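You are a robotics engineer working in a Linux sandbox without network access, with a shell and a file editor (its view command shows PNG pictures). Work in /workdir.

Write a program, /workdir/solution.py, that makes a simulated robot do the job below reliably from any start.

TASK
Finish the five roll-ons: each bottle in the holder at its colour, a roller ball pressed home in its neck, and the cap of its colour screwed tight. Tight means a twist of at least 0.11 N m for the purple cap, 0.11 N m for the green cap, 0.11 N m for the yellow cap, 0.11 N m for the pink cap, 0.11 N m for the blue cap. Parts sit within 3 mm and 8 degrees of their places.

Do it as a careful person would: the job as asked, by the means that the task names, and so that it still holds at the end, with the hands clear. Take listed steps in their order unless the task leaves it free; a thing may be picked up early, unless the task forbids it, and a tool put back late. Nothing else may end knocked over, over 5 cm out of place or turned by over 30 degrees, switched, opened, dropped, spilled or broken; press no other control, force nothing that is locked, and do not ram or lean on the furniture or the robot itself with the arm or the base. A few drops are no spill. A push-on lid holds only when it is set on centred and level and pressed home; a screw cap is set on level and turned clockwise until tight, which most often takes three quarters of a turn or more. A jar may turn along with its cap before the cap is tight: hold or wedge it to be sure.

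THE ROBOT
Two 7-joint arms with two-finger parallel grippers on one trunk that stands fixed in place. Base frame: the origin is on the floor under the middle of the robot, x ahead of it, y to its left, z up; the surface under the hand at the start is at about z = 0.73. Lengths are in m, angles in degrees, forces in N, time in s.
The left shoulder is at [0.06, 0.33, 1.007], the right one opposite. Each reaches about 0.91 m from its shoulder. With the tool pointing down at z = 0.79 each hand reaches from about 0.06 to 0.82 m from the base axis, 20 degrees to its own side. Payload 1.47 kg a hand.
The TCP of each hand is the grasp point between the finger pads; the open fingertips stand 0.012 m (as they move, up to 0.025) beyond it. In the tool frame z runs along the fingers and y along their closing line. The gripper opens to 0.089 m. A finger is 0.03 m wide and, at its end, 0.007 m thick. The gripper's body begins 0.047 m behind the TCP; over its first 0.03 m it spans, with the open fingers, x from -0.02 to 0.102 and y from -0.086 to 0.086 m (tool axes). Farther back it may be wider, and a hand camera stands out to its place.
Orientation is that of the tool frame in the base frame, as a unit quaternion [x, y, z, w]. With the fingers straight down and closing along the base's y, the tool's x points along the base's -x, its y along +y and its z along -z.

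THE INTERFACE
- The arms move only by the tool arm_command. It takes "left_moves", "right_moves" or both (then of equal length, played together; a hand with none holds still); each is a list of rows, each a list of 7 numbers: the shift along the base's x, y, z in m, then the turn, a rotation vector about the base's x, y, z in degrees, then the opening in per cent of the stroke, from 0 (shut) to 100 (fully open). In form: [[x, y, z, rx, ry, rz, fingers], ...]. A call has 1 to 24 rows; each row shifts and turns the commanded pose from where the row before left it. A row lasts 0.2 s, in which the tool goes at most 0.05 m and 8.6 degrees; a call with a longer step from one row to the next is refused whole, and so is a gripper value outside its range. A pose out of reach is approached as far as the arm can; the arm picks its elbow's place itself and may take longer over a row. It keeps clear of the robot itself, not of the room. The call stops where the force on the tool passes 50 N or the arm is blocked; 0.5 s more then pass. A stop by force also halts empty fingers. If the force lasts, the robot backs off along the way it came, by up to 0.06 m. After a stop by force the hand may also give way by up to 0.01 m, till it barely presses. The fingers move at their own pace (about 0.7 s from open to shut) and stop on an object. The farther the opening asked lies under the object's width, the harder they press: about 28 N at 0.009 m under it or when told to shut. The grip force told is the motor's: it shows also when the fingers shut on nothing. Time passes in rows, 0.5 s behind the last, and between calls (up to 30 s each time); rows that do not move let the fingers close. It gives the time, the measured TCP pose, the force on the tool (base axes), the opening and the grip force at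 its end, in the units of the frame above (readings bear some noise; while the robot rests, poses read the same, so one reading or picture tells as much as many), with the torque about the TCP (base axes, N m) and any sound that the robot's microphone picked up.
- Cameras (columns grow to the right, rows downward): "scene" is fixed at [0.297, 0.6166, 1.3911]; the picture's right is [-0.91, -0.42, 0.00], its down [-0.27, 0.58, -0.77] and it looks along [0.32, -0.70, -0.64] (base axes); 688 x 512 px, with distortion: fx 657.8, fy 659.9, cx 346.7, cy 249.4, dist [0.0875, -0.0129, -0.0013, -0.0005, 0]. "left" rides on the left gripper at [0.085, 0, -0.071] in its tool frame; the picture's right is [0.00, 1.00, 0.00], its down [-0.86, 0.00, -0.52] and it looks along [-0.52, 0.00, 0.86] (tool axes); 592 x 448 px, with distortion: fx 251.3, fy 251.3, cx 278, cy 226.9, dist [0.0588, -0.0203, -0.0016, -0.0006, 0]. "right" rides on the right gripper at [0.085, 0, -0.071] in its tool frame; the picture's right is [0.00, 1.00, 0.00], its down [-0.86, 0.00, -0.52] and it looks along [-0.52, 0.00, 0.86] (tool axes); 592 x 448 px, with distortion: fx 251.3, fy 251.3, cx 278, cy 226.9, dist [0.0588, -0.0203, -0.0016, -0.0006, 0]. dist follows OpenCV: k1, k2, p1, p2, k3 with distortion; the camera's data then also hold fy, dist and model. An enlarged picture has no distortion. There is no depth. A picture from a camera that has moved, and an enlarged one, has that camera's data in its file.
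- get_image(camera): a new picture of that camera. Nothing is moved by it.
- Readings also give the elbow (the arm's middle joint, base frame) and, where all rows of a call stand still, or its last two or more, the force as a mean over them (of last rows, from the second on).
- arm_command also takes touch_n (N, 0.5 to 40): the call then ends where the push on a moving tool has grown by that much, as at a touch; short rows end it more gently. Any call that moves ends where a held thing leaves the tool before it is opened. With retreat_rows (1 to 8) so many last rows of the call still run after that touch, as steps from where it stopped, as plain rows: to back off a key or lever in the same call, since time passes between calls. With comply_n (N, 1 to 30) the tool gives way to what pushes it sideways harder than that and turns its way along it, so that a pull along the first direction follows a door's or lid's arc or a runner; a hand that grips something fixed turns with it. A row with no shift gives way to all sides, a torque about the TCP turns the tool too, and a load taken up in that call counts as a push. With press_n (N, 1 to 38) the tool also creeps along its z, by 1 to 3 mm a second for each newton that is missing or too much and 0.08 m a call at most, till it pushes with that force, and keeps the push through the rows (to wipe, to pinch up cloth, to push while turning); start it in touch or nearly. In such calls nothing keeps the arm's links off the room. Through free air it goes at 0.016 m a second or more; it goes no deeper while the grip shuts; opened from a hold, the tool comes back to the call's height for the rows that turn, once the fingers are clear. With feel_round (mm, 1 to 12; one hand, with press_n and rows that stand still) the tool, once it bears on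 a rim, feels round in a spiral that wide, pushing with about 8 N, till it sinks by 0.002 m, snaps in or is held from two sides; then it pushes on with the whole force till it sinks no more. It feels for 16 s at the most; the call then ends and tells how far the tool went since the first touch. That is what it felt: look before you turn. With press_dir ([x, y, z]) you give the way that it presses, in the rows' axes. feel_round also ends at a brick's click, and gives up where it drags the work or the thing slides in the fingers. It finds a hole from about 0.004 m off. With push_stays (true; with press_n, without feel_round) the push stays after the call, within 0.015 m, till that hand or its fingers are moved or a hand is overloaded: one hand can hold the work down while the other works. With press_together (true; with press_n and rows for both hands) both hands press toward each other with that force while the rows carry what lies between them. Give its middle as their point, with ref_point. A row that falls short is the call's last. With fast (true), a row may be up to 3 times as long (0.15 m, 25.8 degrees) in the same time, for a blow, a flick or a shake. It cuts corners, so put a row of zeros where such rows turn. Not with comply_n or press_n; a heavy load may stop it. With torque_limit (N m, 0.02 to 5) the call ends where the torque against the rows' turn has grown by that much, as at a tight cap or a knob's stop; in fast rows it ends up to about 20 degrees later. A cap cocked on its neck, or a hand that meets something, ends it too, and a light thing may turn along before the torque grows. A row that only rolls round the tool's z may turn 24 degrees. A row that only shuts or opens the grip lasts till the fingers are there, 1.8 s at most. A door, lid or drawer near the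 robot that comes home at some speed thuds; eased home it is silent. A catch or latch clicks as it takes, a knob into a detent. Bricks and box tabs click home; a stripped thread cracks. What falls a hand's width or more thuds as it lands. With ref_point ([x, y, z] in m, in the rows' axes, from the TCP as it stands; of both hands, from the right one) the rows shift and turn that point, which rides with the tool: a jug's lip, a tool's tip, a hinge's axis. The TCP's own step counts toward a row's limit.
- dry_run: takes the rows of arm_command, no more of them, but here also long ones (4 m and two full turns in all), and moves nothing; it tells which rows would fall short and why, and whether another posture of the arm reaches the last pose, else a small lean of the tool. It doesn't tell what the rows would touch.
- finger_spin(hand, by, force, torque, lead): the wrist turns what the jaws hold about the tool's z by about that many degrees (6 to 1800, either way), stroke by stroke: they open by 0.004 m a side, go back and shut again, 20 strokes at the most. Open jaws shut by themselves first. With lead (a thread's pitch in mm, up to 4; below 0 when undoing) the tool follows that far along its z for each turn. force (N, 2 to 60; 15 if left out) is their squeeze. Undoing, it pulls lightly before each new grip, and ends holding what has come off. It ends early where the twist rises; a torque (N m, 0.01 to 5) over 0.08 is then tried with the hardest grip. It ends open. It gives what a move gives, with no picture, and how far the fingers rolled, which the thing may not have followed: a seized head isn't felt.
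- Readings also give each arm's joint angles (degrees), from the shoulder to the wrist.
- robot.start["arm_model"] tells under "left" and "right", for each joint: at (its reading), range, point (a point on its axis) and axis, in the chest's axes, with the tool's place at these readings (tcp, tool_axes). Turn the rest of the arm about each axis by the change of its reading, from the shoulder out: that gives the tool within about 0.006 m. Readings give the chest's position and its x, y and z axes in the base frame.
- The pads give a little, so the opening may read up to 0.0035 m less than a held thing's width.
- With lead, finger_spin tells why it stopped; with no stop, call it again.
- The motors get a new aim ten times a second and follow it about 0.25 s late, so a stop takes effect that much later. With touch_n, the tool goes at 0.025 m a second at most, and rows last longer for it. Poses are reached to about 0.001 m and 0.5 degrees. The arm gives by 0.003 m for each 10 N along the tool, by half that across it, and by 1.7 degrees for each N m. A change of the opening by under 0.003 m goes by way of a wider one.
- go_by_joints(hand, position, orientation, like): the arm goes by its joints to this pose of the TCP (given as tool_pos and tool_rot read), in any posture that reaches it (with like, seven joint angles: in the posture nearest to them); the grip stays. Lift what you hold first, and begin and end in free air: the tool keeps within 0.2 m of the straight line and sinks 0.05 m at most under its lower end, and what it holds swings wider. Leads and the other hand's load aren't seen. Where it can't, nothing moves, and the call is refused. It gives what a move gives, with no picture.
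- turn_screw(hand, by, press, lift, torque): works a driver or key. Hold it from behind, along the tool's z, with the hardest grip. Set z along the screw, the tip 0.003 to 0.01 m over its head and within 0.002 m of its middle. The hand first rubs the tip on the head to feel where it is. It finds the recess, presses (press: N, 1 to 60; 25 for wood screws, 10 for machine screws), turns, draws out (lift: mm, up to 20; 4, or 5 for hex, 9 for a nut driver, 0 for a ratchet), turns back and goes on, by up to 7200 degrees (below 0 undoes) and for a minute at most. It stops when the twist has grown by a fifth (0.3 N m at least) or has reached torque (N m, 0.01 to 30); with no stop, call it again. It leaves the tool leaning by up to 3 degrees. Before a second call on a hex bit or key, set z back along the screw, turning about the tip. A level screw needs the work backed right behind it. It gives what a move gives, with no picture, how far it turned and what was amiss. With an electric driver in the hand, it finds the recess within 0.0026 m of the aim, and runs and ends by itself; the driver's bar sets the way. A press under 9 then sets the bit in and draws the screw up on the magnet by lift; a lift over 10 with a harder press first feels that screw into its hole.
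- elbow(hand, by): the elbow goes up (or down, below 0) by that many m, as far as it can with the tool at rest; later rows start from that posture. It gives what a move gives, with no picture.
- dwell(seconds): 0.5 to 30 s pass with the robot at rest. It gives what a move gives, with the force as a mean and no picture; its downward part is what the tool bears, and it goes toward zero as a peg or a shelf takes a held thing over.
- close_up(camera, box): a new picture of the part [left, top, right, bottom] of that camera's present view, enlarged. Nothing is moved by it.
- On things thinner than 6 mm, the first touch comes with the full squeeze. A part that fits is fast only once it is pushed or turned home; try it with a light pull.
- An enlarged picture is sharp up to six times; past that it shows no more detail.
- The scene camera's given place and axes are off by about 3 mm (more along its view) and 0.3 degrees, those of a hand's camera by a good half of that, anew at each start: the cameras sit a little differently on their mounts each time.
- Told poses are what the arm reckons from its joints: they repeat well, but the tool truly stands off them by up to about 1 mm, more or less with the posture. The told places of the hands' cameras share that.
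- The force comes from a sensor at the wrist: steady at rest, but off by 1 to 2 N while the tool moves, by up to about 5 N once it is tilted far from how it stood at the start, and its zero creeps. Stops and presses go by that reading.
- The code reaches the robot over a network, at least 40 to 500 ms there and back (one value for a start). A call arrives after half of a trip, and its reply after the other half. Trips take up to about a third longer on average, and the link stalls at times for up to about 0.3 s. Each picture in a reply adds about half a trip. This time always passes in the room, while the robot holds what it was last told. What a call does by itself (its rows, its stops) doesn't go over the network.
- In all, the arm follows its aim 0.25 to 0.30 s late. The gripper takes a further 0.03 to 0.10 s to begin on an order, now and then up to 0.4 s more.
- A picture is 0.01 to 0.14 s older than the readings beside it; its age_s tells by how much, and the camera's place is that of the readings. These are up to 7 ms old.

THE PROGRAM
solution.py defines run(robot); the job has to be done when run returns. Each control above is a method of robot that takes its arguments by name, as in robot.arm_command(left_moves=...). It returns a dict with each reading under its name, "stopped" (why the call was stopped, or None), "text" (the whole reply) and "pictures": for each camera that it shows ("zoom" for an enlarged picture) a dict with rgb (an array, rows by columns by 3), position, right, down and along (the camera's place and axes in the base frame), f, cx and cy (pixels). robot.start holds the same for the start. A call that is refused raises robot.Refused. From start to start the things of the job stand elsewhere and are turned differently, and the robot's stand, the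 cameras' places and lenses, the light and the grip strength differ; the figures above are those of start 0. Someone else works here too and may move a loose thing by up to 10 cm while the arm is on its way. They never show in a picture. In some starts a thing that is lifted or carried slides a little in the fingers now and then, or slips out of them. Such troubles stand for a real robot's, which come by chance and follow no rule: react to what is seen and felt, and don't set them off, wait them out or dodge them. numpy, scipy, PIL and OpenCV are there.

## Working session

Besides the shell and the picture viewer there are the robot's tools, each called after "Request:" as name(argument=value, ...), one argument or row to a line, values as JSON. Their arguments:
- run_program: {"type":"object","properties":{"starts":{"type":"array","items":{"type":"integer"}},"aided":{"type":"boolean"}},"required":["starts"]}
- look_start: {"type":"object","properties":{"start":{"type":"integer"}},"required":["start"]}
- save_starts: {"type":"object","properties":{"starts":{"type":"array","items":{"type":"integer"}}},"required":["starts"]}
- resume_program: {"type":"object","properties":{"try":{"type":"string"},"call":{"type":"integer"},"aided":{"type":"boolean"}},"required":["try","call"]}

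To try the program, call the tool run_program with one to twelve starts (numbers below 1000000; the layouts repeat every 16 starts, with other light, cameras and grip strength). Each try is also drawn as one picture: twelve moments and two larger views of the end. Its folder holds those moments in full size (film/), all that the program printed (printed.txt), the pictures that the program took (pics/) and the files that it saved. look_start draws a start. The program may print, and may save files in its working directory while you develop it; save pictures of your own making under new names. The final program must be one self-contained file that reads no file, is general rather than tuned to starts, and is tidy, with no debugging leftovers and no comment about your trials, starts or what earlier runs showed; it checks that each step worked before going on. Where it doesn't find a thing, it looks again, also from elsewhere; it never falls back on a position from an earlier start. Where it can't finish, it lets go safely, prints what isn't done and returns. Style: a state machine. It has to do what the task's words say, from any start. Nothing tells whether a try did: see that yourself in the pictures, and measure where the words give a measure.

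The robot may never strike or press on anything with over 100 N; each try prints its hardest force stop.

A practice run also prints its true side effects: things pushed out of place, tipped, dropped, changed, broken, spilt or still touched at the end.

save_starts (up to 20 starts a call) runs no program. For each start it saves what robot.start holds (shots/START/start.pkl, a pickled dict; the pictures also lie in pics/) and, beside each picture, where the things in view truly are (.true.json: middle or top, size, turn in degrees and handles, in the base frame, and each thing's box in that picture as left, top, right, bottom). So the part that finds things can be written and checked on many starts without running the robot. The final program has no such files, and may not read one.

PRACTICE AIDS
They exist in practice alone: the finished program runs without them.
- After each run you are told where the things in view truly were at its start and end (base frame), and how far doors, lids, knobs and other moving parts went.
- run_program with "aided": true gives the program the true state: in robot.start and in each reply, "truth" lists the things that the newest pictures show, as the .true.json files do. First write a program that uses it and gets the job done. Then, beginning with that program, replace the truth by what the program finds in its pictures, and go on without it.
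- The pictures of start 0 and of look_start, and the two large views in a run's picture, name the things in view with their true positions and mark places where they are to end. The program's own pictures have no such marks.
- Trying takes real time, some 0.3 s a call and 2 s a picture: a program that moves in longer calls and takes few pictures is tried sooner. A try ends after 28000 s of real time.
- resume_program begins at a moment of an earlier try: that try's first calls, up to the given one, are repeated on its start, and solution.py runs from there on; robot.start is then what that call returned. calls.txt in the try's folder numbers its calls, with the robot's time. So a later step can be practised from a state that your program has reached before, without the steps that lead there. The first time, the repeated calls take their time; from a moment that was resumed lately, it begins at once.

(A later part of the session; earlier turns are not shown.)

```bash
cd /workdir; mkdir -p tmp; python3 -c "
import json,cv2,numpy as np,pickle
for s in range(16):
    T={}
    for c in ['scene','left','right']:
        for t in json.load(open(f'shots/{s}/pics/000_{c}.true.json'))['things']:
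            T[(t['name'],tuple(t['centre']))]=t
    d=pickle.load(open(f'shots/{s}/start.pkl','rb'))
    print('---',s,d['left_tool_pos'],d['right_tool_pos'],d['chest position'],d['pictures']['scene']['position'],d['pictures']['scene']['along'],d['pictures']['scene']['f'],d['pictures']['left']['f'])
    for k in sorted(T): t=T[k]; print('  ',t['name'],t['centre'],t['size'],t['yaw'],t['tilt'],t['foot_top_z'])
for g in range(4):
    ims=[cv2.imread(f'shots/{s}/pics/000_scene.png') for s in range(4*g,4*g+4)]
    cv2.imwrite(f'tmp/sc{g}.png',np.vstack([np.hstack(ims[:2]),np.hstack(ims[2:])]))
"
```

```text
--- 0 [0.4451, 0.1262, 1.0011] [0.424, -0.1865, 1.0106] [0.0001, 0.0, 1.0072] [0.297  0.6166 1.3911] [ 0.3198 -0.6959 -0.643 ] 657.8 251.3
   blue bottle [0.721, 0.22, 0.766] [0.03, 0.03, 0.072] 87.0 0 [0.73, 0.802]
   blue cap [0.461, -0.255, 0.747] [0.026, 0.026, 0.035] 59.0 0 [0.73, 0.765]
   bottle holder [0.626, 0.008, 0.746] [0.304, 0.08, 0.032] -84.0 0 [0.73, 0.762]
   green bottle [0.76, 0.149, 0.766] [0.03, 0.03, 0.072] -21.0 0 [0.73, 0.802]
   green cap [0.576, -0.205, 0.747] [0.026, 0.026, 0.035] 19.0 0 [0.73, 0.765]
   pink bottle [0.381, 0.098, 0.766] [0.03, 0.03, 0.072] 137.0 0 [0.73, 0.802]
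   pink cap [0.648, -0.217, 0.747] [0.026, 0.026, 0.035] 123.0 0 [0.73, 0.765]
   purple bottle [0.512, 0.257, 0.766] [0.03, 0.03, 0.072] 12.0 0 [0.73, 0.802]
   purple cap [0.625, -0.272, 0.747] [0.026, 0.026, 0.035] 103.0 0 [0.73, 0.765]
   roller ball [0.733, 0.147, 0.738] [0.018, 0.018, 0.026] 152.0 97 [0.726, 0.75]
   roller ball [0.736, -0.067, 0.75] [0.018, 0.018, 0.026] 93.0 0 [0.737, 0.763]
   roller ball [0.738, -0.108, 0.75] [0.018, 0.018, 0.026] 93.0 0 [0.737, 0.763]
   roller ball [0.791, 0.031, 0.743] [0.018, 0.018, 0.026] -69.0 0 [0.73, 0.756]
   roller ball [0.796, -0.026, 0.743] [0.018, 0.018, 0.026] -120.0 0 [0.73, 0.756]
   yellow bottle [0.611, 0.298, 0.766] [0.03, 0.03, 0.072] 4.0 0 [0.73, 0.802]
   yellow cap [0.537, -0.022, 0.747] [0.026, 0.026, 0.035] 162.0 0 [0.73, 0.765]
--- 1 [0.4182, 0.1982, 1.068] [0.4425, -0.1353, 1.0392] [0.0001, 0.0, 1.0069] [0.3468 0.7646 1.3315] [ 0.2748 -0.7605 -0.5883] 609.6 251.3
   blue bottle [0.618, 0.27, 0.766] [0.03, 0.03, 0.072] 171.0 0 [0.73, 0.802]
   blue cap [0.377, -0.188, 0.747] [0.026, 0.026, 0.035] -108.0 0 [0.73, 0.765]
   bottle holder [0.549, 0.063, 0.746] [0.304, 0.08, 0.032] -92.0 0 [0.73, 0.762]
   green bottle [0.682, 0.226, 0.766] [0.03, 0.03, 0.072] 60.0 0 [0.73, 0.802]
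   green cap [0.663, -0.109, 0.747] [0.026, 0.026, 0.035] 15.0 0 [0.73, 0.765]
   pink bottle [0.475, 0.287, 0.766] [0.03, 0.03, 0.072] 15.0 0 [0.73, 0.802]
   pink cap [0.602, -0.136, 0.747] [0.026, 0.026, 0.035] -9.0 0 [0.73, 0.765]
   purple bottle [0.486, 0.372, 0.766] [0.03, 0.03, 0.072] 128.0 0 [0.73, 0.802]
   purple cap [0.676, -0.219, 0.747] [0.026, 0.026, 0.035] -91.0 0 [0.73, 0.765]
   roller ball [0.623, -0.016, 0.743] [0.018, 0.018, 0.026] -28.0 0 [0.73, 0.756]
   roller ball [0.72, 0.004, 0.743] [0.018, 0.018, 0.026] 61.0 0 [0.73, 0.756]
   roller ball [0.73, 0.177, 0.738] [0.018, 0.018, 0.026] 127.0 97 [0.728, 0.749]
   roller ball [0.735, -0.048, 0.743] [0.018, 0.018, 0.026] 85.0 0 [0.73, 0.756]
   roller ball [0.737, 0.117, 0.743] [0.018, 0.018, 0.026] -132.0 0 [0.73, 0.756]
   yellow bottle [0.797, 0.3, 0.766] [0.03, 0.03, 0.072] 50.0 0 [0.73, 0.802]
   yellow cap [0.55, -0.165, 0.747] [0.026, 0.026, 0.035] -150.0 0 [0.73, 0.765]
--- 2 [0.4334, 0.1622, 1.0488] [0.4598, -0.2769, 1.0119] [0.0002, -0.0001, 1.0072] [0.2144 0.9678 1.4996] [ 0.2431 -0.8052 -0.5409] 687.8 251.3
   blue bottle [0.594, 0.121, 0.766] [0.03, 0.03, 0.072] -23.0 0 [0.73, 0.802]
   blue cap [0.561, -0.328, 0.747] [0.026, 0.026, 0.035] -141.0 0 [0.73, 0.765]
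   bottle holder [0.52, -0.069, 0.746] [0.304, 0.08, 0.032] -86.0 0 [0.73, 0.762]
   green bottle [0.588, 0.19, 0.766] [0.03, 0.03, 0.072] -69.0 0 [0.73, 0.802]
   green cap [0.616, -0.195, 0.747] [0.026, 0.026, 0.035] -2.0 0 [0.73, 0.765]
   pink bottle [0.389, 0.003, 0.766] [0.03, 0.03, 0.072] -110.0 0 [0.73, 0.802]
   pink cap [0.64, -0.362, 0.747] [0.026, 0.026, 0.035] -118.0 0 [0.73, 0.765]
   purple bottle [0.52, 0.145, 0.766] [0.03, 0.03, 0.072] 48.0 0 [0.73, 0.802]
   purple cap [0.564, -0.262, 0.747] [0.026, 0.026, 0.035] 6.0 0 [0.73, 0.765]
   roller ball [0.611, -0.02, 0.743] [0.018, 0.018, 0.026] -2.0 0 [0.73, 0.756]
   roller ball [0.649, 0.131, 0.743] [0.018, 0.018, 0.026] -51.0 0 [0.73, 0.756]
   roller ball [0.67, -0.102, 0.75] [0.018, 0.018, 0.026] 90.0 0 [0.737, 0.763]
   roller ball [0.67, -0.018, 0.75] [0.018, 0.018, 0.026] 90.0 0 [0.737, 0.763]
   roller ball [0.744, -0.157, 0.743] [0.018, 0.018, 0.026] 72.0 0 [0.73, 0.756]
   yellow bottle [0.547, 0.284, 0.766] [0.03, 0.03, 0.072] -51.0 0 [0.73, 0.802]
   yellow cap [0.373, -0.245, 0.747] [0.026, 0.026, 0.035] -17.0 0 [0.73, 0.765]
--- 3 [0.4273, 0.1775, 1.0521] [0.4273, -0.1776, 1.0485] [0.0001, 0.0001, 1.0069] [ 0.2287 -0.6491  1.3736] [ 0.3443  0.6958 -0.6304] 687.8 251.3
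   blue bottle [0.566, 0.175, 0.766] [0.03, 0.03, 0.072] 162.0 0 [0.73, 0.802]
   blue cap [0.587, -0.331, 0.747] [0.026, 0.026, 0.035] -137.0 0 [0.73, 0.765]
   bottle holder [0.504, -0.046, 0.746] [0.304, 0.08, 0.032] -86.0 0 [0.73, 0.762]
   green bottle [0.665, 0.154, 0.766] [0.03, 0.03, 0.072] -128.0 0 [0.73, 0.802]
   green cap [0.676, -0.206, 0.747] [0.026, 0.026, 0.035] -2.0 0 [0.73, 0.765]
   pink bottle [0.34, 0.081, 0.766] [0.03, 0.03, 0.072] -132.0 0 [0.73, 0.802]
   pink cap [0.732, -0.188, 0.747] [0.026, 0.026, 0.035] -144.0 0 [0.73, 0.765]
   purple bottle [0.502, 0.307, 0.766] [0.03, 0.03, 0.072] 55.0 0 [0.73, 0.802]
   purple cap [0.603, -0.277, 0.747] [0.026, 0.026, 0.035] 83.0 0 [0.73, 0.765]
   roller ball [0.583, 0.046, 0.743] [0.018, 0.018, 0.026] 143.0 0 [0.73, 0.756]
   roller ball [0.614, 0.128, 0.743] [0.018, 0.018, 0.026] 116.0 0 [0.73, 0.756]
   roller ball [0.665, -0.056, 0.75] [0.018, 0.018, 0.026] 93.0 0 [0.737, 0.763]
   roller ball [0.725, -0.055, 0.743] [0.018, 0.018, 0.026] 32.0 0 [0.73, 0.756]
   roller ball [0.745, -0.122, 0.743] [0.018, 0.018, 0.026] 148.0 0 [0.73, 0.756]
   yellow bottle [0.626, 0.289, 0.766] [0.03, 0.03, 0.072] 171.0 0 [0.73, 0.802]
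   yellow cap [0.527, -0.271, 0.747] [0.026, 0.026, 0.035] -171.0 0 [0.73, 0.765]
--- 4 [0.4939, 0.2034, 0.9949] [0.5359, -0.3059, 0.9788] [-0.0, 0.0, 1.0071] [ 0.3323 -0.1101  1.7423] [ 0.1759  0.1375 -0.9748] 547.3 251.3
   blue bottle [0.625, 0.09, 0.766] [0.03, 0.03, 0.072] 84.0 0 [0.73, 0.802]
   blue cap [0.514, -0.254, 0.747] [0.026, 0.026, 0.035] -160.0 0 [0.73, 0.765]
   bottle holder [0.457, -0.01, 0.746] [0.304, 0.08, 0.032] 121.0 0 [0.73, 0.762]
   green bottle [0.681, 0.155, 0.766] [0.03, 0.03, 0.072] 179.0 0 [0.73, 0.802]
   green cap [0.583, -0.263, 0.747] [0.026, 0.026, 0.035] 131.0 0 [0.73, 0.765]
   pink bottle [0.501, 0.215, 0.766] [0.03, 0.03, 0.072] 79.0 0 [0.73, 0.802]
   pink cap [0.73, -0.246, 0.747] [0.026, 0.026, 0.035] 176.0 0 [0.73, 0.765]
   purple bottle [0.609, 0.19, 0.766] [0.03, 0.03, 0.072] -25.0 0 [0.73, 0.802]
   purple cap [0.681, -0.28, 0.747] [0.026, 0.026, 0.035] 61.0 0 [0.73, 0.765]
   roller ball [0.631, -0.22, 0.743] [0.018, 0.018, 0.026] -165.0 0 [0.73, 0.756]
   roller ball [0.722, 0.079, 0.743] [0.018, 0.018, 0.026] 70.0 0 [0.73, 0.756]
   roller ball [0.724, -0.047, 0.743] [0.018, 0.018, 0.026] 58.0 0 [0.73, 0.756]
   roller ball [0.727, -0.132, 0.743] [0.018, 0.018, 0.026] 79.0 0 [0.73, 0.756]
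   roller ball [0.735, 0.002, 0.743] [0.018, 0.018, 0.026] 81.0 0 [0.73, 0.756]
   yellow bottle [0.598, 0.289, 0.766] [0.03, 0.03, 0.072] -168.0 0 [0.73, 0.802]
   yellow cap [0.425, -0.249, 0.747] [0.026, 0.026, 0.035] 11.0 0 [0.73, 0.765]
--- 5 [0.3802, 0.0958, 1.059] [0.4072, -0.2192, 1.0483] [0.0, 0.0, 1.0072] [ 0.3823 -0.5676  1.5026] [ 0.1716  0.6435 -0.746 ] 489.3 251.3
   blue bottle [0.694, 0.194, 0.766] [0.03, 0.03, 0.072] -95.0 0 [0.73, 0.802]
   blue cap [0.406, -0.288, 0.747] [0.026, 0.026, 0.035] 81.0 0 [0.73, 0.765]
   bottle holder [0.496, -0.004, 0.746] [0.304, 0.08, 0.032] -90.0 0 [0.73, 0.762]
   green bottle [0.608, 0.281, 0.766] [0.03, 0.03, 0.072] 4.0 0 [0.73, 0.802]
   green cap [0.525, -0.213, 0.747] [0.026, 0.026, 0.035] -73.0 0 [0.73, 0.765]
   pink bottle [0.481, 0.211, 0.766] [0.03, 0.03, 0.072] 22.0 0 [0.73, 0.802]
   pink cap [0.59, -0.228, 0.747] [0.026, 0.026, 0.035] 98.0 0 [0.73, 0.765]
   purple bottle [0.492, 0.321, 0.766] [0.03, 0.03, 0.072] 45.0 0 [0.73, 0.802]
   purple cap [0.621, -0.295, 0.747] [0.026, 0.026, 0.035] 108.0 0 [0.73, 0.765]
   roller ball [0.581, 0.116, 0.743] [0.018, 0.018, 0.026] -115.0 0 [0.73, 0.756]
   roller ball [0.595, -0.165, 0.743] [0.018, 0.018, 0.026] 167.0 0 [0.73, 0.756]
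   roller ball [0.63, 0.13, 0.743] [0.018, 0.018, 0.026] -112.0 0 [0.73, 0.756]
   roller ball [0.652, -0.247, 0.743] [0.018, 0.018, 0.026] -7.0 0 [0.73, 0.756]
   roller ball [0.67, -0.01, 0.75] [0.018, 0.018, 0.026] 90.0 0 [0.737, 0.763]
   yellow bottle [0.675, 0.325, 0.766] [0.03, 0.03, 0.072] -167.0 0 [0.73, 0.802]
   yellow cap [0.33, -0.106, 0.747] [0.026, 0.026, 0.035] -110.0 0 [0.73, 0.765]
--- 6 [0.4271, 0.1786, 1.0511] [0.4017, -0.2293, 1.0655] [-0.0001, -0.0, 1.007] [0.4269 0.526  1.6183] [ 0.2684 -0.4816 -0.8343] 564.4 251.3
   blue bottle [0.682, 0.249, 0.766] [0.03, 0.03, 0.072] 113.0 0 [0.73, 0.802]
   blue cap [0.532, -0.215, 0.747] [0.026, 0.026, 0.035] 72.0 0 [0.73, 0.765]
   bottle holder [0.563, 0.023, 0.746] [0.304, 0.08, 0.032] 60.0 0 [0.73, 0.762]
   green bottle [0.781, 0.224, 0.766] [0.03, 0.03, 0.072] 64.0 0 [0.73, 0.802]
   green cap [0.653, -0.233, 0.747] [0.026, 0.026, 0.035] 101.0 0 [0.73, 0.765]
   pink bottle [0.626, 0.284, 0.766] [0.03, 0.03, 0.072] 148.0 0 [0.73, 0.802]
   pink cap [0.729, -0.266, 0.747] [0.026, 0.026, 0.035] 75.0 0 [0.73, 0.765]
   purple bottle [0.539, 0.307, 0.766] [0.03, 0.03, 0.072] 18.0 0 [0.73, 0.802]
   purple cap [0.757, -0.332, 0.747] [0.026, 0.026, 0.035] -77.0 0 [0.73, 0.765]
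   roller ball [0.702, 0.038, 0.743] [0.018, 0.018, 0.026] -74.0 0 [0.73, 0.756]
   roller ball [0.706, -0.088, 0.743] [0.018, 0.018, 0.026] -4.0 0 [0.73, 0.756]
   roller ball [0.724, -0.053, 0.743] [0.018, 0.018, 0.026] 177.0 0 [0.73, 0.756]
   roller ball [0.827, 0.007, 0.743] [0.018, 0.018, 0.026] 115.0 0 [0.73, 0.756]
   roller ball [0.837, -0.094, 0.743] [0.018, 0.018, 0.026] 60.0 0 [0.73, 0.756]
   yellow bottle [0.683, 0.352, 0.766] [0.03, 0.03, 0.072] -155.0 0 [0.73, 0.802]
   yellow cap [0.626, -0.163, 0.747] [0.026, 0.026, 0.035] -70.0 0 [0.73, 0.765]
--- 7 [0.416, 0.2024, 1.0562] [0.5071, -0.1896, 0.9866] [-0.0, -0.0, 1.007] [-0.0331  0.8695  1.5509] [ 0.5045 -0.6601 -0.5566] 687.8 251.3
   blue bottle [0.595, 0.236, 0.766] [0.03, 0.03, 0.072] 23.0 0 [0.73, 0.802]
   blue cap [0.452, -0.226, 0.747] [0.026, 0.026, 0.035] -161.0 0 [0.73, 0.765]
   bottle holder [0.528, 0.018, 0.746] [0.304, 0.08, 0.032] -85.0 0 [0.73, 0.762]
   green bottle [0.658, 0.253, 0.766] [0.03, 0.03, 0.072] -81.0 0 [0.73, 0.802]
   green cap [0.636, -0.216, 0.747] [0.026, 0.026, 0.035] 57.0 0 [0.73, 0.765]
   pink bottle [0.502, 0.225, 0.766] [0.03, 0.03, 0.072] -151.0 0 [0.73, 0.802]
   pink cap [0.65, -0.285, 0.747] [0.026, 0.026, 0.035] -90.0 0 [0.73, 0.765]
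   purple bottle [0.646, 0.356, 0.766] [0.03, 0.03, 0.072] -117.0 0 [0.73, 0.802]
   purple cap [0.579, -0.205, 0.747] [0.026, 0.026, 0.035] 10.0 0 [0.73, 0.765]
   roller ball [0.657, 0.004, 0.75] [0.018, 0.018, 0.026] 88.0 0 [0.737, 0.763]
   roller ball [0.722, 0.118, 0.743] [0.018, 0.018, 0.026] -151.0 0 [0.73, 0.756]
   roller ball [0.728, -0.171, 0.743] [0.018, 0.018, 0.026] 138.0 0 [0.73, 0.756]
   roller ball [0.735, -0.059, 0.743] [0.018, 0.018, 0.026] -13.0 0 [0.73, 0.756]
   roller ball [0.736, 0.036, 0.743] [0.018, 0.018, 0.026] -15.0 0 [0.73, 0.756]
   yellow bottle [0.783, 0.27, 0.766] [0.03, 0.03, 0.072] -56.0 0 [0.73, 0.802]
   yellow cap [0.526, -0.234, 0.747] [0.026, 0.026, 0.035] -5.0 0 [0.73, 0.765]
--- 8 [0.476, 0.2204, 0.9903] [0.4333, -0.1638, 1.0254] [-0.0001, -0.0001, 1.0071] [ 0.275  -0.6349  1.9138] [ 0.2906  0.5088 -0.8104] 687.8 251.3
   blue bottle [0.719, 0.177, 0.766] [0.03, 0.03, 0.072] -83.0 0 [0.73, 0.802]
   blue cap [0.592, -0.269, 0.747] [0.026, 0.026, 0.035] 137.0 0 [0.73, 0.765]
   bottle holder [0.579, 0.025, 0.746] [0.304, 0.08, 0.032] -91.0 0 [0.73, 0.762]
   green bottle [0.705, 0.231, 0.766] [0.03, 0.03, 0.072] 84.0 0 [0.73, 0.802]
   green cap [0.649, -0.253, 0.747] [0.026, 0.026, 0.035] 96.0 0 [0.73, 0.765]
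   pink bottle [0.561, 0.219, 0.766] [0.03, 0.03, 0.072] 75.0 0 [0.73, 0.802]
   pink cap [0.735, -0.19, 0.747] [0.026, 0.026, 0.035] -32.0 0 [0.73, 0.765]
   purple bottle [0.561, 0.361, 0.766] [0.03, 0.03, 0.072] -30.0 0 [0.73, 0.802]
   purple cap [0.741, -0.279, 0.747] [0.026, 0.026, 0.035] 93.0 0 [0.73, 0.765]
   roller ball [0.653, -0.092, 0.743] [0.018, 0.018, 0.026] 29.0 0 [0.73, 0.756]
   roller ball [0.654, 0.231, 0.743] [0.018, 0.018, 0.026] 109.0 0 [0.73, 0.756]
   roller ball [0.682, 0.045, 0.743] [0.018, 0.018, 0.026] -152.0 0 [0.73, 0.756]
   roller ball [0.758, -0.111, 0.743] [0.018, 0.018, 0.026] 31.0 0 [0.73, 0.756]
   roller ball [0.779, -0.047, 0.743] [0.018, 0.018, 0.026] -38.0 0 [0.73, 0.756]
   yellow bottle [0.772, 0.283, 0.766] [0.03, 0.03, 0.072] -3.0 0 [0.73, 0.802]
   yellow cap [0.502, -0.199, 0.747] [0.026, 0.026, 0.035] 25.0 0 [0.73, 0.765]
--- 9 [0.4232, 0.1861, 1.015] [0.4366, -0.2465, 1.0778] [-0.0001, -0.0002, 1.007] [0.3144 0.302  1.7182] [ 0.2058 -0.315  -0.9265] 581.1 251.3
   blue bottle [0.561, 0.277, 0.766] [0.03, 0.03, 0.072] 87.0 0 [0.73, 0.802]
   blue cap [0.657, -0.316, 0.747] [0.026, 0.026, 0.035] 131.0 0 [0.73, 0.765]
   bottle holder [0.472, 0.004, 0.746] [0.304, 0.08, 0.032] -57.0 0 [0.73, 0.762]
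   green bottle [0.573, 0.205, 0.766] [0.03, 0.03, 0.072] 129.0 0 [0.73, 0.802]
   green cap [0.607, -0.223, 0.747] [0.026, 0.026, 0.035] 22.0 0 [0.73, 0.765]
   pink bottle [0.476, 0.197, 0.766] [0.03, 0.03, 0.072] -176.0 0 [0.73, 0.802]
   pink cap [0.658, -0.232, 0.747] [0.026, 0.026, 0.035] -88.0 0 [0.73, 0.765]
   purple bottle [0.543, 0.357, 0.766] [0.03, 0.03, 0.072] -124.0 0 [0.73, 0.802]
   purple cap [0.594, -0.352, 0.747] [0.026, 0.026, 0.035] -11.0 0 [0.73, 0.765]
   roller ball [0.616, 0.126, 0.743] [0.018, 0.018, 0.026] -42.0 0 [0.73, 0.756]
   roller ball [0.665, -0.003, 0.75] [0.018, 0.018, 0.026] 88.0 0 [0.737, 0.763]
   roller ball [0.713, -0.123, 0.743] [0.018, 0.018, 0.026] 7.0 0 [0.73, 0.756]
   roller ball [0.719, -0.012, 0.743] [0.018, 0.018, 0.026] -121.0 0 [0.73, 0.756]
   roller ball [0.722, -0.067, 0.743] [0.018, 0.018, 0.026] 7.0 0 [0.73, 0.756]
   yellow bottle [0.676, 0.146, 0.766] [0.03, 0.03, 0.072] -25.0 0 [0.73, 0.802]
   yellow cap [0.532, -0.214, 0.747] [0.026, 0.026, 0.035] -44.0 0 [0.73, 0.765]
--- 10 [0.4248, 0.1842, 1.0789] [0.423, -0.1877, 1.0853] [-0.0, 0.0001, 1.0071] [ 0.3823 -0.5899  1.5613] [ 0.1623  0.6272 -0.7618] 580.6 251.3
   blue bottle [0.521, 0.17, 0.766] [0.03, 0.03, 0.072] 45.0 0 [0.73, 0.802]
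   blue cap [0.538, -0.244, 0.747] [0.026, 0.026, 0.035] -176.0 0 [0.73, 0.765]
   bottle holder [0.459, -0.019, 0.746] [0.304, 0.08, 0.032] -4.0 0 [0.73, 0.762]
   green bottle [0.691, 0.148, 0.766] [0.03, 0.03, 0.072] 96.0 0 [0.73, 0.802]
   green cap [0.482, -0.139, 0.747] [0.026, 0.026, 0.035] -100.0 0 [0.73, 0.765]
   pink bottle [0.452, 0.118, 0.766] [0.03, 0.03, 0.072] 65.0 0 [0.73, 0.802]
   pink cap [0.668, -0.267, 0.747] [0.026, 0.026, 0.035] 105.0 0 [0.73, 0.765]
   purple bottle [0.648, 0.199, 0.766] [0.03, 0.03, 0.072] -119.0 0 [0.73, 0.802]
   purple cap [0.553, -0.197, 0.747] [0.026, 0.026, 0.035] 93.0 0 [0.73, 0.765]
   roller ball [0.538, -0.117, 0.743] [0.018, 0.018, 0.026] -108.0 0 [0.73, 0.756]
   roller ball [0.568, -0.304, 0.743] [0.018, 0.018, 0.026] 164.0 0 [0.73, 0.756]
   roller ball [0.669, 0.109, 0.738] [0.018, 0.018, 0.026] 173.0 97 [0.724, 0.752]
   roller ball [0.677, -0.063, 0.75] [0.018, 0.018, 0.026] 91.0 0 [0.737, 0.763]
   roller ball [0.741, 0.057, 0.743] [0.018, 0.018, 0.026] -77.0 0 [0.73, 0.756]
   yellow bottle [0.818, 0.206, 0.766] [0.03, 0.03, 0.072] 39.0 0 [0.73, 0.802]
   yellow cap [0.392, -0.254, 0.747] [0.026, 0.026, 0.035] 150.0 0 [0.73, 0.765]
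--- 11 [0.4273, 0.3207, 1.0317] [0.4606, -0.044, 1.0148] [-0.0001, -0.0001, 1.007] [0.1186 1.071  1.5989] [ 0.3043 -0.732  -0.6095] 687.8 251.3
   blue bottle [0.501, 0.43, 0.766] [0.03, 0.03, 0.072] -63.0 0 [0.73, 0.802]
   blue cap [0.375, -0.096, 0.747] [0.026, 0.026, 0.035] 108.0 0 [0.73, 0.765]
   bottle holder [0.445, 0.124, 0.746] [0.304, 0.08, 0.032] 89.0 0 [0.73, 0.762]
   green bottle [0.686, 0.347, 0.766] [0.03, 0.03, 0.072] 97.0 0 [0.73, 0.802]
   green cap [0.68, 0.004, 0.747] [0.026, 0.026, 0.035] 93.0 0 [0.73, 0.765]
   pink bottle [0.37, 0.373, 0.766] [0.03, 0.03, 0.072] -120.0 0 [0.73, 0.802]
   pink cap [0.616, -0.071, 0.747] [0.026, 0.026, 0.035] -34.0 0 [0.73, 0.765]
   purple bottle [0.56, 0.342, 0.766] [0.03, 0.03, 0.072] 165.0 0 [0.73, 0.802]
   purple cap [0.52, -0.096, 0.747] [0.026, 0.026, 0.035] 51.0 0 [0.73, 0.765]
   roller ball [0.566, 0.195, 0.75] [0.018, 0.018, 0.026] 100.0 0 [0.737, 0.763]
   roller ball [0.574, 0.154, 0.75] [0.018, 0.018, 0.026] 100.0 0 [0.737, 0.763]
   roller ball [0.582, 0.113, 0.75] [0.018, 0.018, 0.026] 100.0 0 [0.737, 0.763]
   roller ball [0.593, 0.006, 0.738] [0.018, 0.018, 0.026] -129.0 97 [0.726, 0.75]
   roller ball [0.664, 0.297, 0.743] [0.018, 0.018, 0.026] -34.0 0 [0.73, 0.756]
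   yellow bottle [0.592, 0.492, 0.766] [0.03, 0.03, 0.072] 40.0 0 [0.73, 0.802]
   yellow cap [0.602, -0.022, 0.747] [0.026, 0.026, 0.035] -173.0 0 [0.73, 0.765]
--- 12 [0.4709, 0.2189, 1.0029] [0.4262, -0.1822, 1.0082] [-0.0001, -0.0002, 1.0072] [ 0.353  -0.5172  1.5846] [ 0.3078  0.504  -0.807 ] 494.1 251.3
   blue bottle [0.54, 0.262, 0.766] [0.03, 0.03, 0.072] 39.0 0 [0.73, 0.802]
   blue cap [0.609, -0.254, 0.747] [0.026, 0.026, 0.035] 53.0 0 [0.73, 0.765]
   bottle holder [0.568, -0.007, 0.746] [0.304, 0.08, 0.032] -90.0 0 [0.73, 0.762]
   green bottle [0.62, 0.262, 0.766] [0.03, 0.03, 0.072] -37.0 0 [0.73, 0.802]
   green cap [0.605, -0.199, 0.747] [0.026, 0.026, 0.035] -107.0 0 [0.73, 0.765]
   pink bottle [0.472, 0.295, 0.766] [0.03, 0.03, 0.072] -18.0 0 [0.73, 0.802]
   pink cap [0.702, -0.252, 0.747] [0.026, 0.026, 0.035] 112.0 0 [0.73, 0.765]
   purple bottle [0.489, 0.356, 0.766] [0.03, 0.03, 0.072] -11.0 0 [0.73, 0.802]
   purple cap [0.543, -0.369, 0.747] [0.026, 0.026, 0.035] -47.0 0 [0.73, 0.765]
   roller ball [0.67, 0.032, 0.75] [0.018, 0.018, 0.026] 90.0 0 [0.737, 0.763]
   roller ball [0.715, 0.177, 0.743] [0.018, 0.018, 0.026] -2.0 0 [0.73, 0.756]
   roller ball [0.726, 0.054, 0.743] [0.018, 0.018, 0.026] 21.0 0 [0.73, 0.756]
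   roller ball [0.728, -0.123, 0.743] [0.018, 0.018, 0.026] 0.0 0 [0.73, 0.756]
   roller ball [0.744, -0.074, 0.743] [0.018, 0.018, 0.026] -115.0 0 [0.73, 0.756]
   yellow bottle [0.641, 0.328, 0.766] [0.03, 0.03, 0.072] 15.0 0 [0.73, 0.802]
   yellow cap [0.415, -0.206, 0.747] [0.026, 0.026, 0.035] 7.0 0 [0.73, 0.765]
--- 13 [0.4009, 0.2314, 1.0674] [0.453, -0.0949, 1.0003] [-0.0, -0.0, 1.007] [0.2816 0.7422 1.3938] [ 0.2823 -0.7102 -0.6449] 599.3 251.3
   blue bottle [0.527, 0.299, 0.766] [0.03, 0.03, 0.072] -93.0 0 [0.73, 0.802]
   blue cap [0.678, -0.114, 0.747] [0.026, 0.026, 0.035] -149.0 0 [0.73, 0.765]
   bottle holder [0.534, 0.083, 0.746] [0.304, 0.08, 0.032] -99.0 0 [0.73, 0.762]
   green bottle [0.693, 0.289, 0.766] [0.03, 0.03, 0.072] -91.0 0 [0.73, 0.802]
   green cap [0.589, -0.12, 0.747] [0.026, 0.026, 0.035] 74.0 0 [0.73, 0.765]
   pink bottle [0.417, 0.239, 0.766] [0.03, 0.03, 0.072] -8.0 0 [0.73, 0.802]
   pink cap [0.732, -0.136, 0.747] [0.026, 0.026, 0.035] -154.0 0 [0.73, 0.765]
   purple bottle [0.466, 0.393, 0.766] [0.03, 0.03, 0.072] 145.0 0 [0.73, 0.802]
   purple cap [0.635, -0.24, 0.747] [0.026, 0.026, 0.035] -129.0 0 [0.73, 0.765]
   roller ball [0.629, -0.075, 0.743] [0.018, 0.018, 0.026] 166.0 0 [0.73, 0.756]
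   roller ball [0.688, -0.048, 0.743] [0.018, 0.018, 0.026] -82.0 0 [0.73, 0.756]
   roller ball [0.724, 0.09, 0.743] [0.018, 0.018, 0.026] 48.0 0 [0.73, 0.756]
   roller ball [0.736, 0.136, 0.743] [0.018, 0.018, 0.026] 0.0 0 [0.73, 0.756]
   roller ball [0.751, 0.171, 0.743] [0.018, 0.018, 0.026] -78.0 0 [0.73, 0.756]
   yellow bottle [0.555, 0.405, 0.766] [0.03, 0.03, 0.072] 32.0 0 [0.73, 0.802]
   yellow cap [0.484, -0.117, 0.747] [0.026, 0.026, 0.035] 102.0 0 [0.73, 0.765]
--- 14 [0.4316, 0.1671, 1.0459] [0.452, -0.237, 1.0682] [-0.0001, -0.0001, 1.0071] [0.1405 0.8511 1.7386] [ 0.3276 -0.6351 -0.6995] 687.8 251.3
   blue bottle [0.493, 0.223, 0.766] [0.03, 0.03, 0.072] -161.0 0 [0.73, 0.802]
   blue cap [0.578, -0.241, 0.747] [0.026, 0.026, 0.035] 150.0 0 [0.73, 0.765]
   bottle holder [0.543, 0.029, 0.746] [0.304, 0.08, 0.032] 108.0 0 [0.73, 0.762]
   green bottle [0.606, 0.291, 0.766] [0.03, 0.03, 0.072] 18.0 0 [0.73, 0.802]
   green cap [0.656, -0.183, 0.747] [0.026, 0.026, 0.035] 109.0 0 [0.73, 0.765]
   pink bottle [0.472, 0.305, 0.766] [0.03, 0.03, 0.072] 133.0 0 [0.73, 0.802]
   pink cap [0.736, -0.129, 0.747] [0.026, 0.026, 0.035] -58.0 0 [0.73, 0.765]
   purple bottle [0.565, 0.349, 0.766] [0.03, 0.03, 0.072] 53.0 0 [0.73, 0.802]
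   purple cap [0.724, -0.275, 0.747] [0.026, 0.026, 0.035] -38.0 0 [0.73, 0.765]
   roller ball [0.67, 0.082, 0.75] [0.018, 0.018, 0.026] 90.0 0 [0.737, 0.763]
   roller ball [0.67, 0.124, 0.75] [0.018, 0.018, 0.026] 90.0 0 [0.737, 0.763]
   roller ball [0.71, 0.043, 0.743] [0.018, 0.018, 0.026] -163.0 0 [0.73, 0.756]
   roller ball [0.741, -0.024, 0.743] [0.018, 0.018, 0.026] 144.0 0 [0.73, 0.756]
   roller ball [0.749, 0.079, 0.743] [0.018, 0.018, 0.026] -142.0 0 [0.73, 0.756]
   yellow bottle [0.695, 0.27, 0.766] [0.03, 0.03, 0.072] 92.0 0 [0.73, 0.802]
   yellow cap [0.424, -0.177, 0.747] [0.026, 0.026, 0.035] 123.0 0 [0.73, 0.765]
--- 15 [0.4489, 0.114, 1.0397] [0.3983, -0.2349, 1.0644] [0.0001, -0.0, 1.0071] [0.1894 0.5808 1.3294] [ 0.5025 -0.6524 -0.5674] 687.8 251.3
   blue bottle [0.62, 0.167, 0.766] [0.03, 0.03, 0.072] -128.0 0 [0.73, 0.802]
   blue cap [0.484, -0.316, 0.747] [0.026, 0.026, 0.035] -70.0 0 [0.73, 0.765]
   bottle holder [0.61, -0.034, 0.746] [0.304, 0.08, 0.032] -88.0 0 [0.73, 0.762]
   green bottle [0.782, 0.285, 0.766] [0.03, 0.03, 0.072] -12.0 0 [0.73, 0.802]
   green cap [0.705, -0.206, 0.747] [0.026, 0.026, 0.035] -89.0 0 [0.73, 0.765]
   pink bottle [0.437, 0.139, 0.766] [0.03, 0.03, 0.072] 142.0 0 [0.73, 0.802]
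   pink cap [0.78, -0.157, 0.747] [0.026, 0.026, 0.035] -90.0 0 [0.73, 0.765]
   purple bottle [0.732, 0.198, 0.766] [0.03, 0.03, 0.072] 27.0 0 [0.73, 0.802]
   purple cap [0.669, -0.312, 0.747] [0.026, 0.026, 0.035] -97.0 0 [0.73, 0.765]
   roller ball [0.706, -0.067, 0.75] [0.018, 0.018, 0.026] 91.0 0 [0.737, 0.763]
   roller ball [0.707, -0.109, 0.75] [0.018, 0.018, 0.026] 91.0 0 [0.737, 0.763]
   roller ball [0.745, 0.142, 0.743] [0.018, 0.018, 0.026] -59.0 0 [0.73, 0.756]
   roller ball [0.762, 0.086, 0.743] [0.018, 0.018, 0.026] -76.0 0 [0.73, 0.756]
   roller ball [0.787, 0.037, 0.743] [0.018, 0.018, 0.026] -96.0 0 [0.73, 0.756]
   yellow bottle [0.616, 0.253, 0.766] [0.03, 0.03, 0.072] 148.0 0 [0.73, 0.802]
   yellow cap [0.49, -0.146, 0.747] [0.026, 0.026, 0.035] 111.0 0 [0.73, 0.765]
```

View /workdir/tmp/sc0.png

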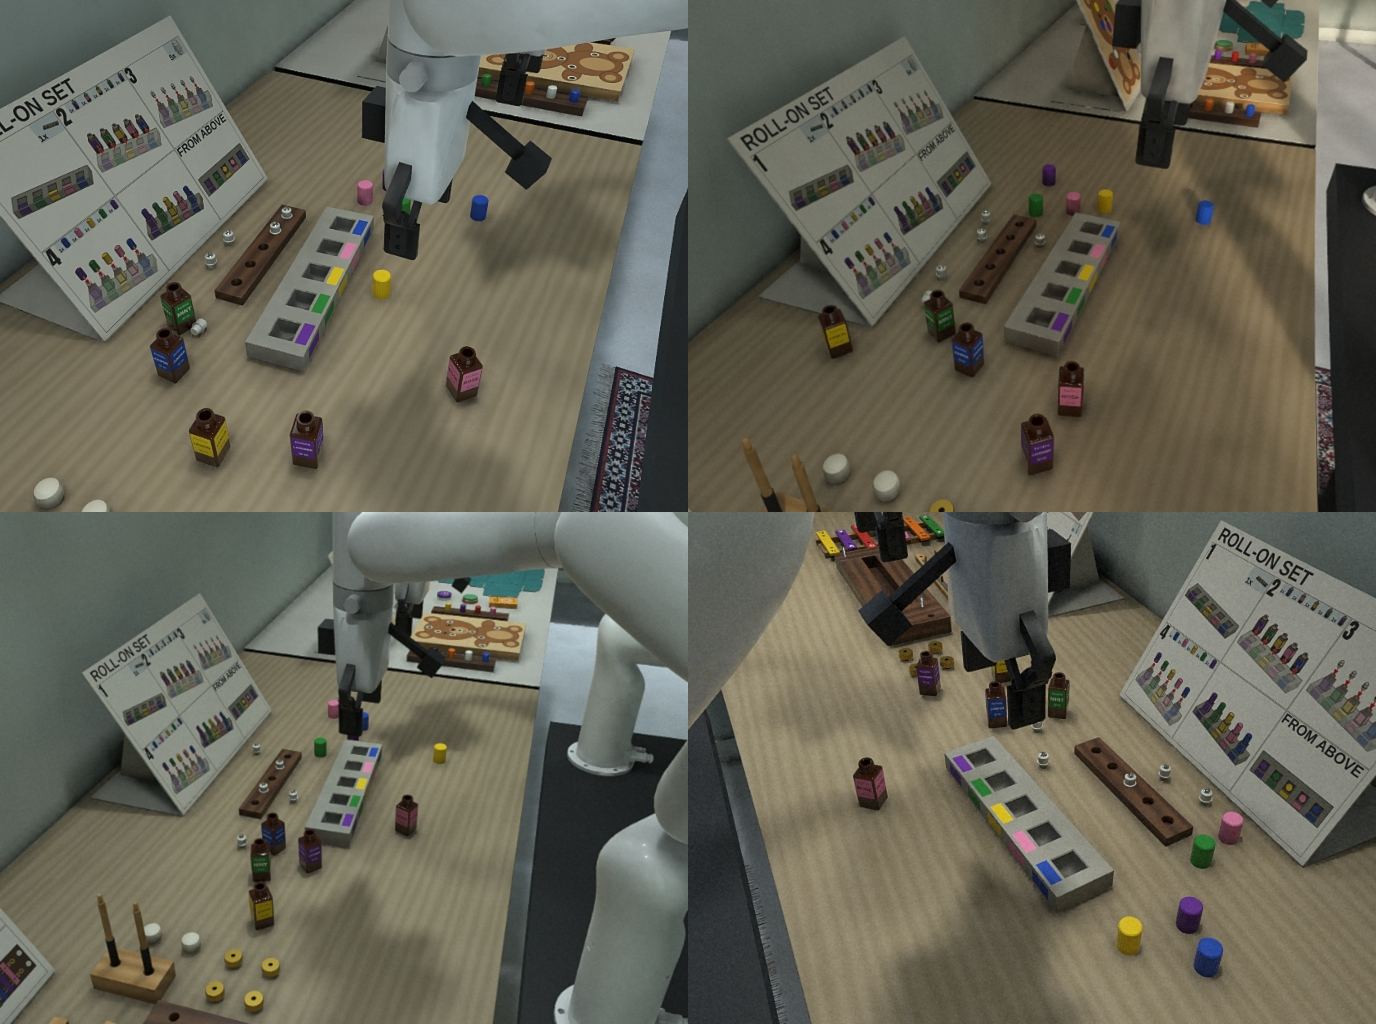

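View /workdir/tmp/sc1.png

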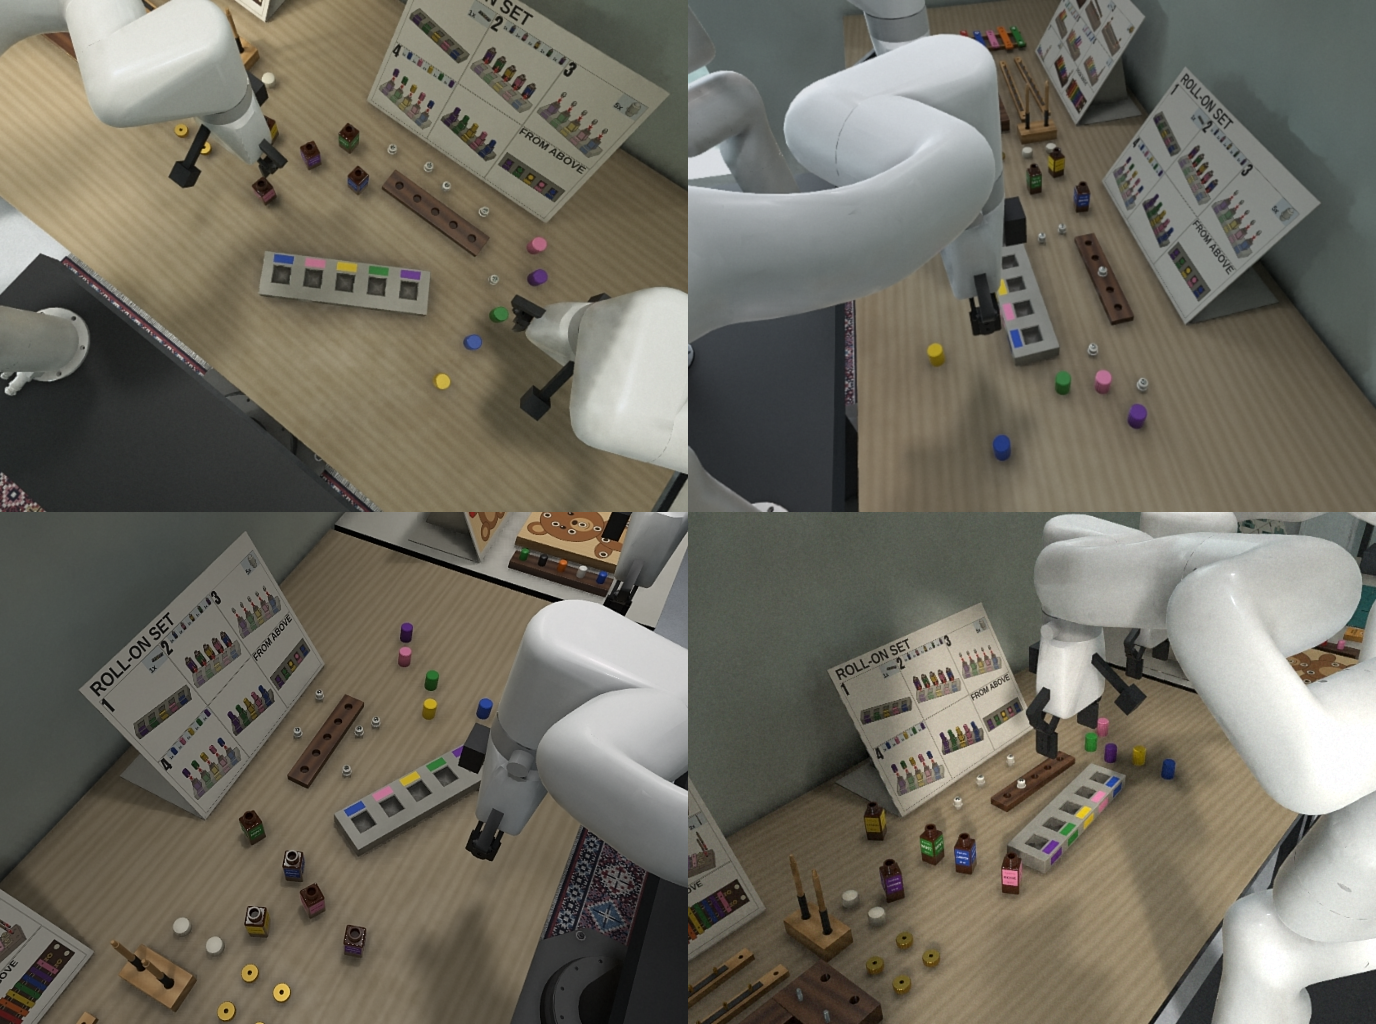

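View /workdir/tmp/sc2.png

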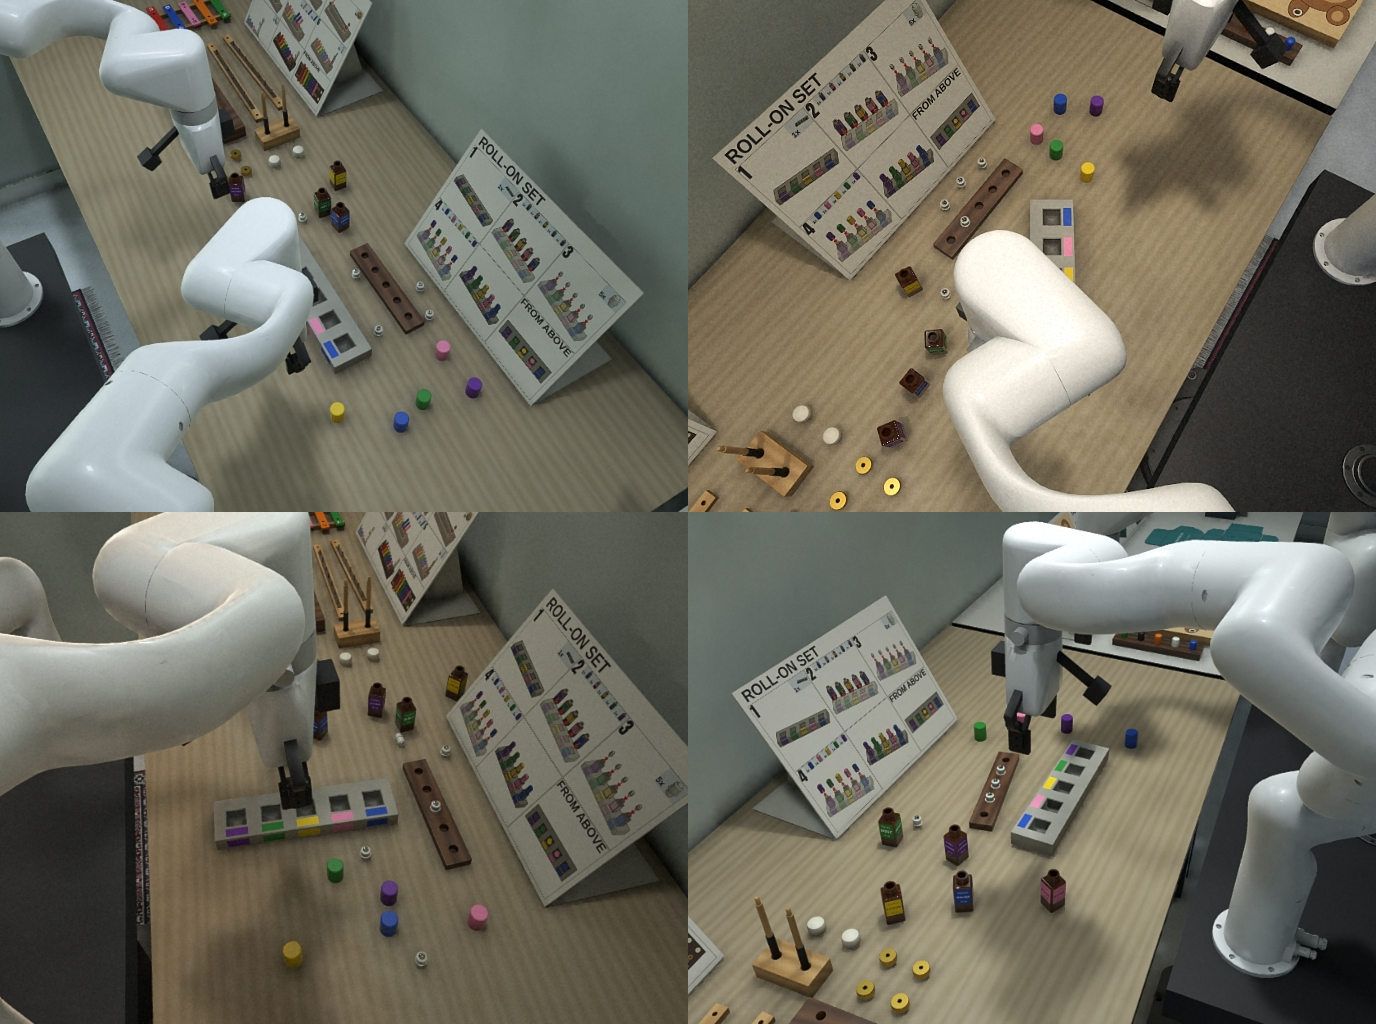

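View /workdir/tmp/sc3.png

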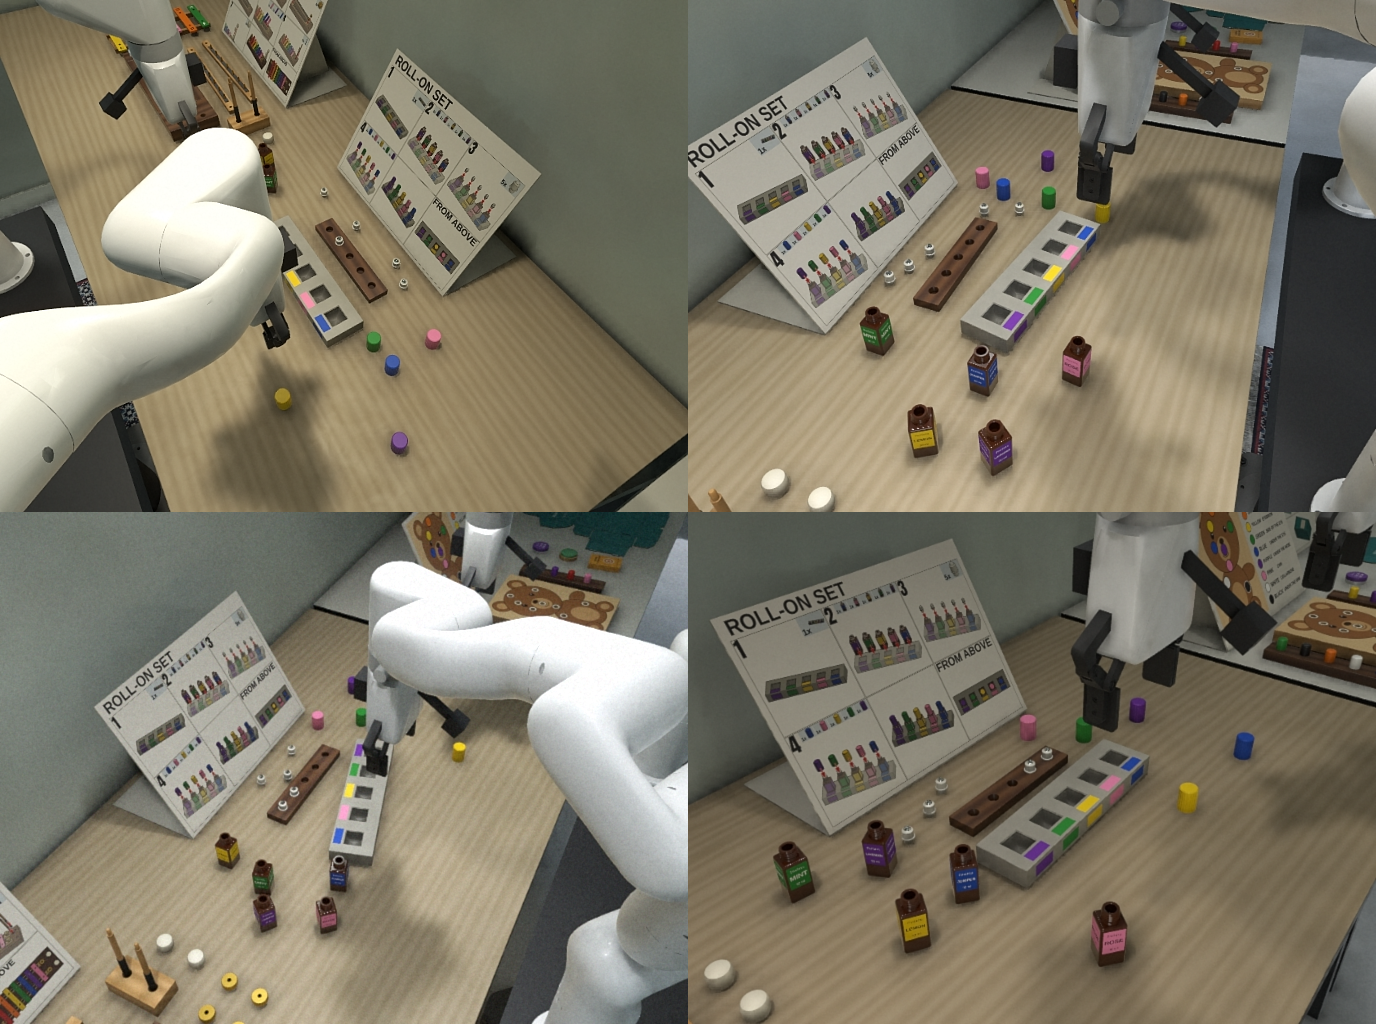

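Request:
look_start(
  start=10,
)

```text
t: 0.0
left_tool_pos: [0.4248, 0.1842, 1.0789]
left_tool_rot: [-0.001, 1.0, 0.0, 0.0]
left_force: [0.0, 0.0, 0.0]
left_wrist_torque: [0.0, 0.0, 0.0]
left_grip_width: 0.0888
left_grip_force: 0.1
left_joint angles: [38.6, -17.2, -14.2, 115.6, -4.2, 81.2, -154.2]
left_elbow: [0.0381, 0.364, 1.3021]
right_tool_pos: [0.423, -0.1877, 1.0853]
right_tool_rot: [0.0, 1.0, 0.0, 0.001]
right_force: [0.0, 0.0, 0.0]
right_wrist_torque: [0.0, 0.0, 0.0]
right_grip_width: 0.0888
right_grip_force: 0.0
right_joint angles: [82.1, -28.2, -46.8, 114.2, -20.2, 86.1, -139.7]
right_elbow: [0.0831, -0.4411, 1.282]
chest position: [-0.0, 0.0001, 1.0071]
chest axes: [[1.0, 0.0004, 0.0], [-0.0004, 1.0, 0.0], [0.0, 0.0, 1.0]]
pictures: runs/002_start10/pics/000_scene.png, runs/002_start10/pics/000_right.png, runs/002_start10/pics/000_left.png
```

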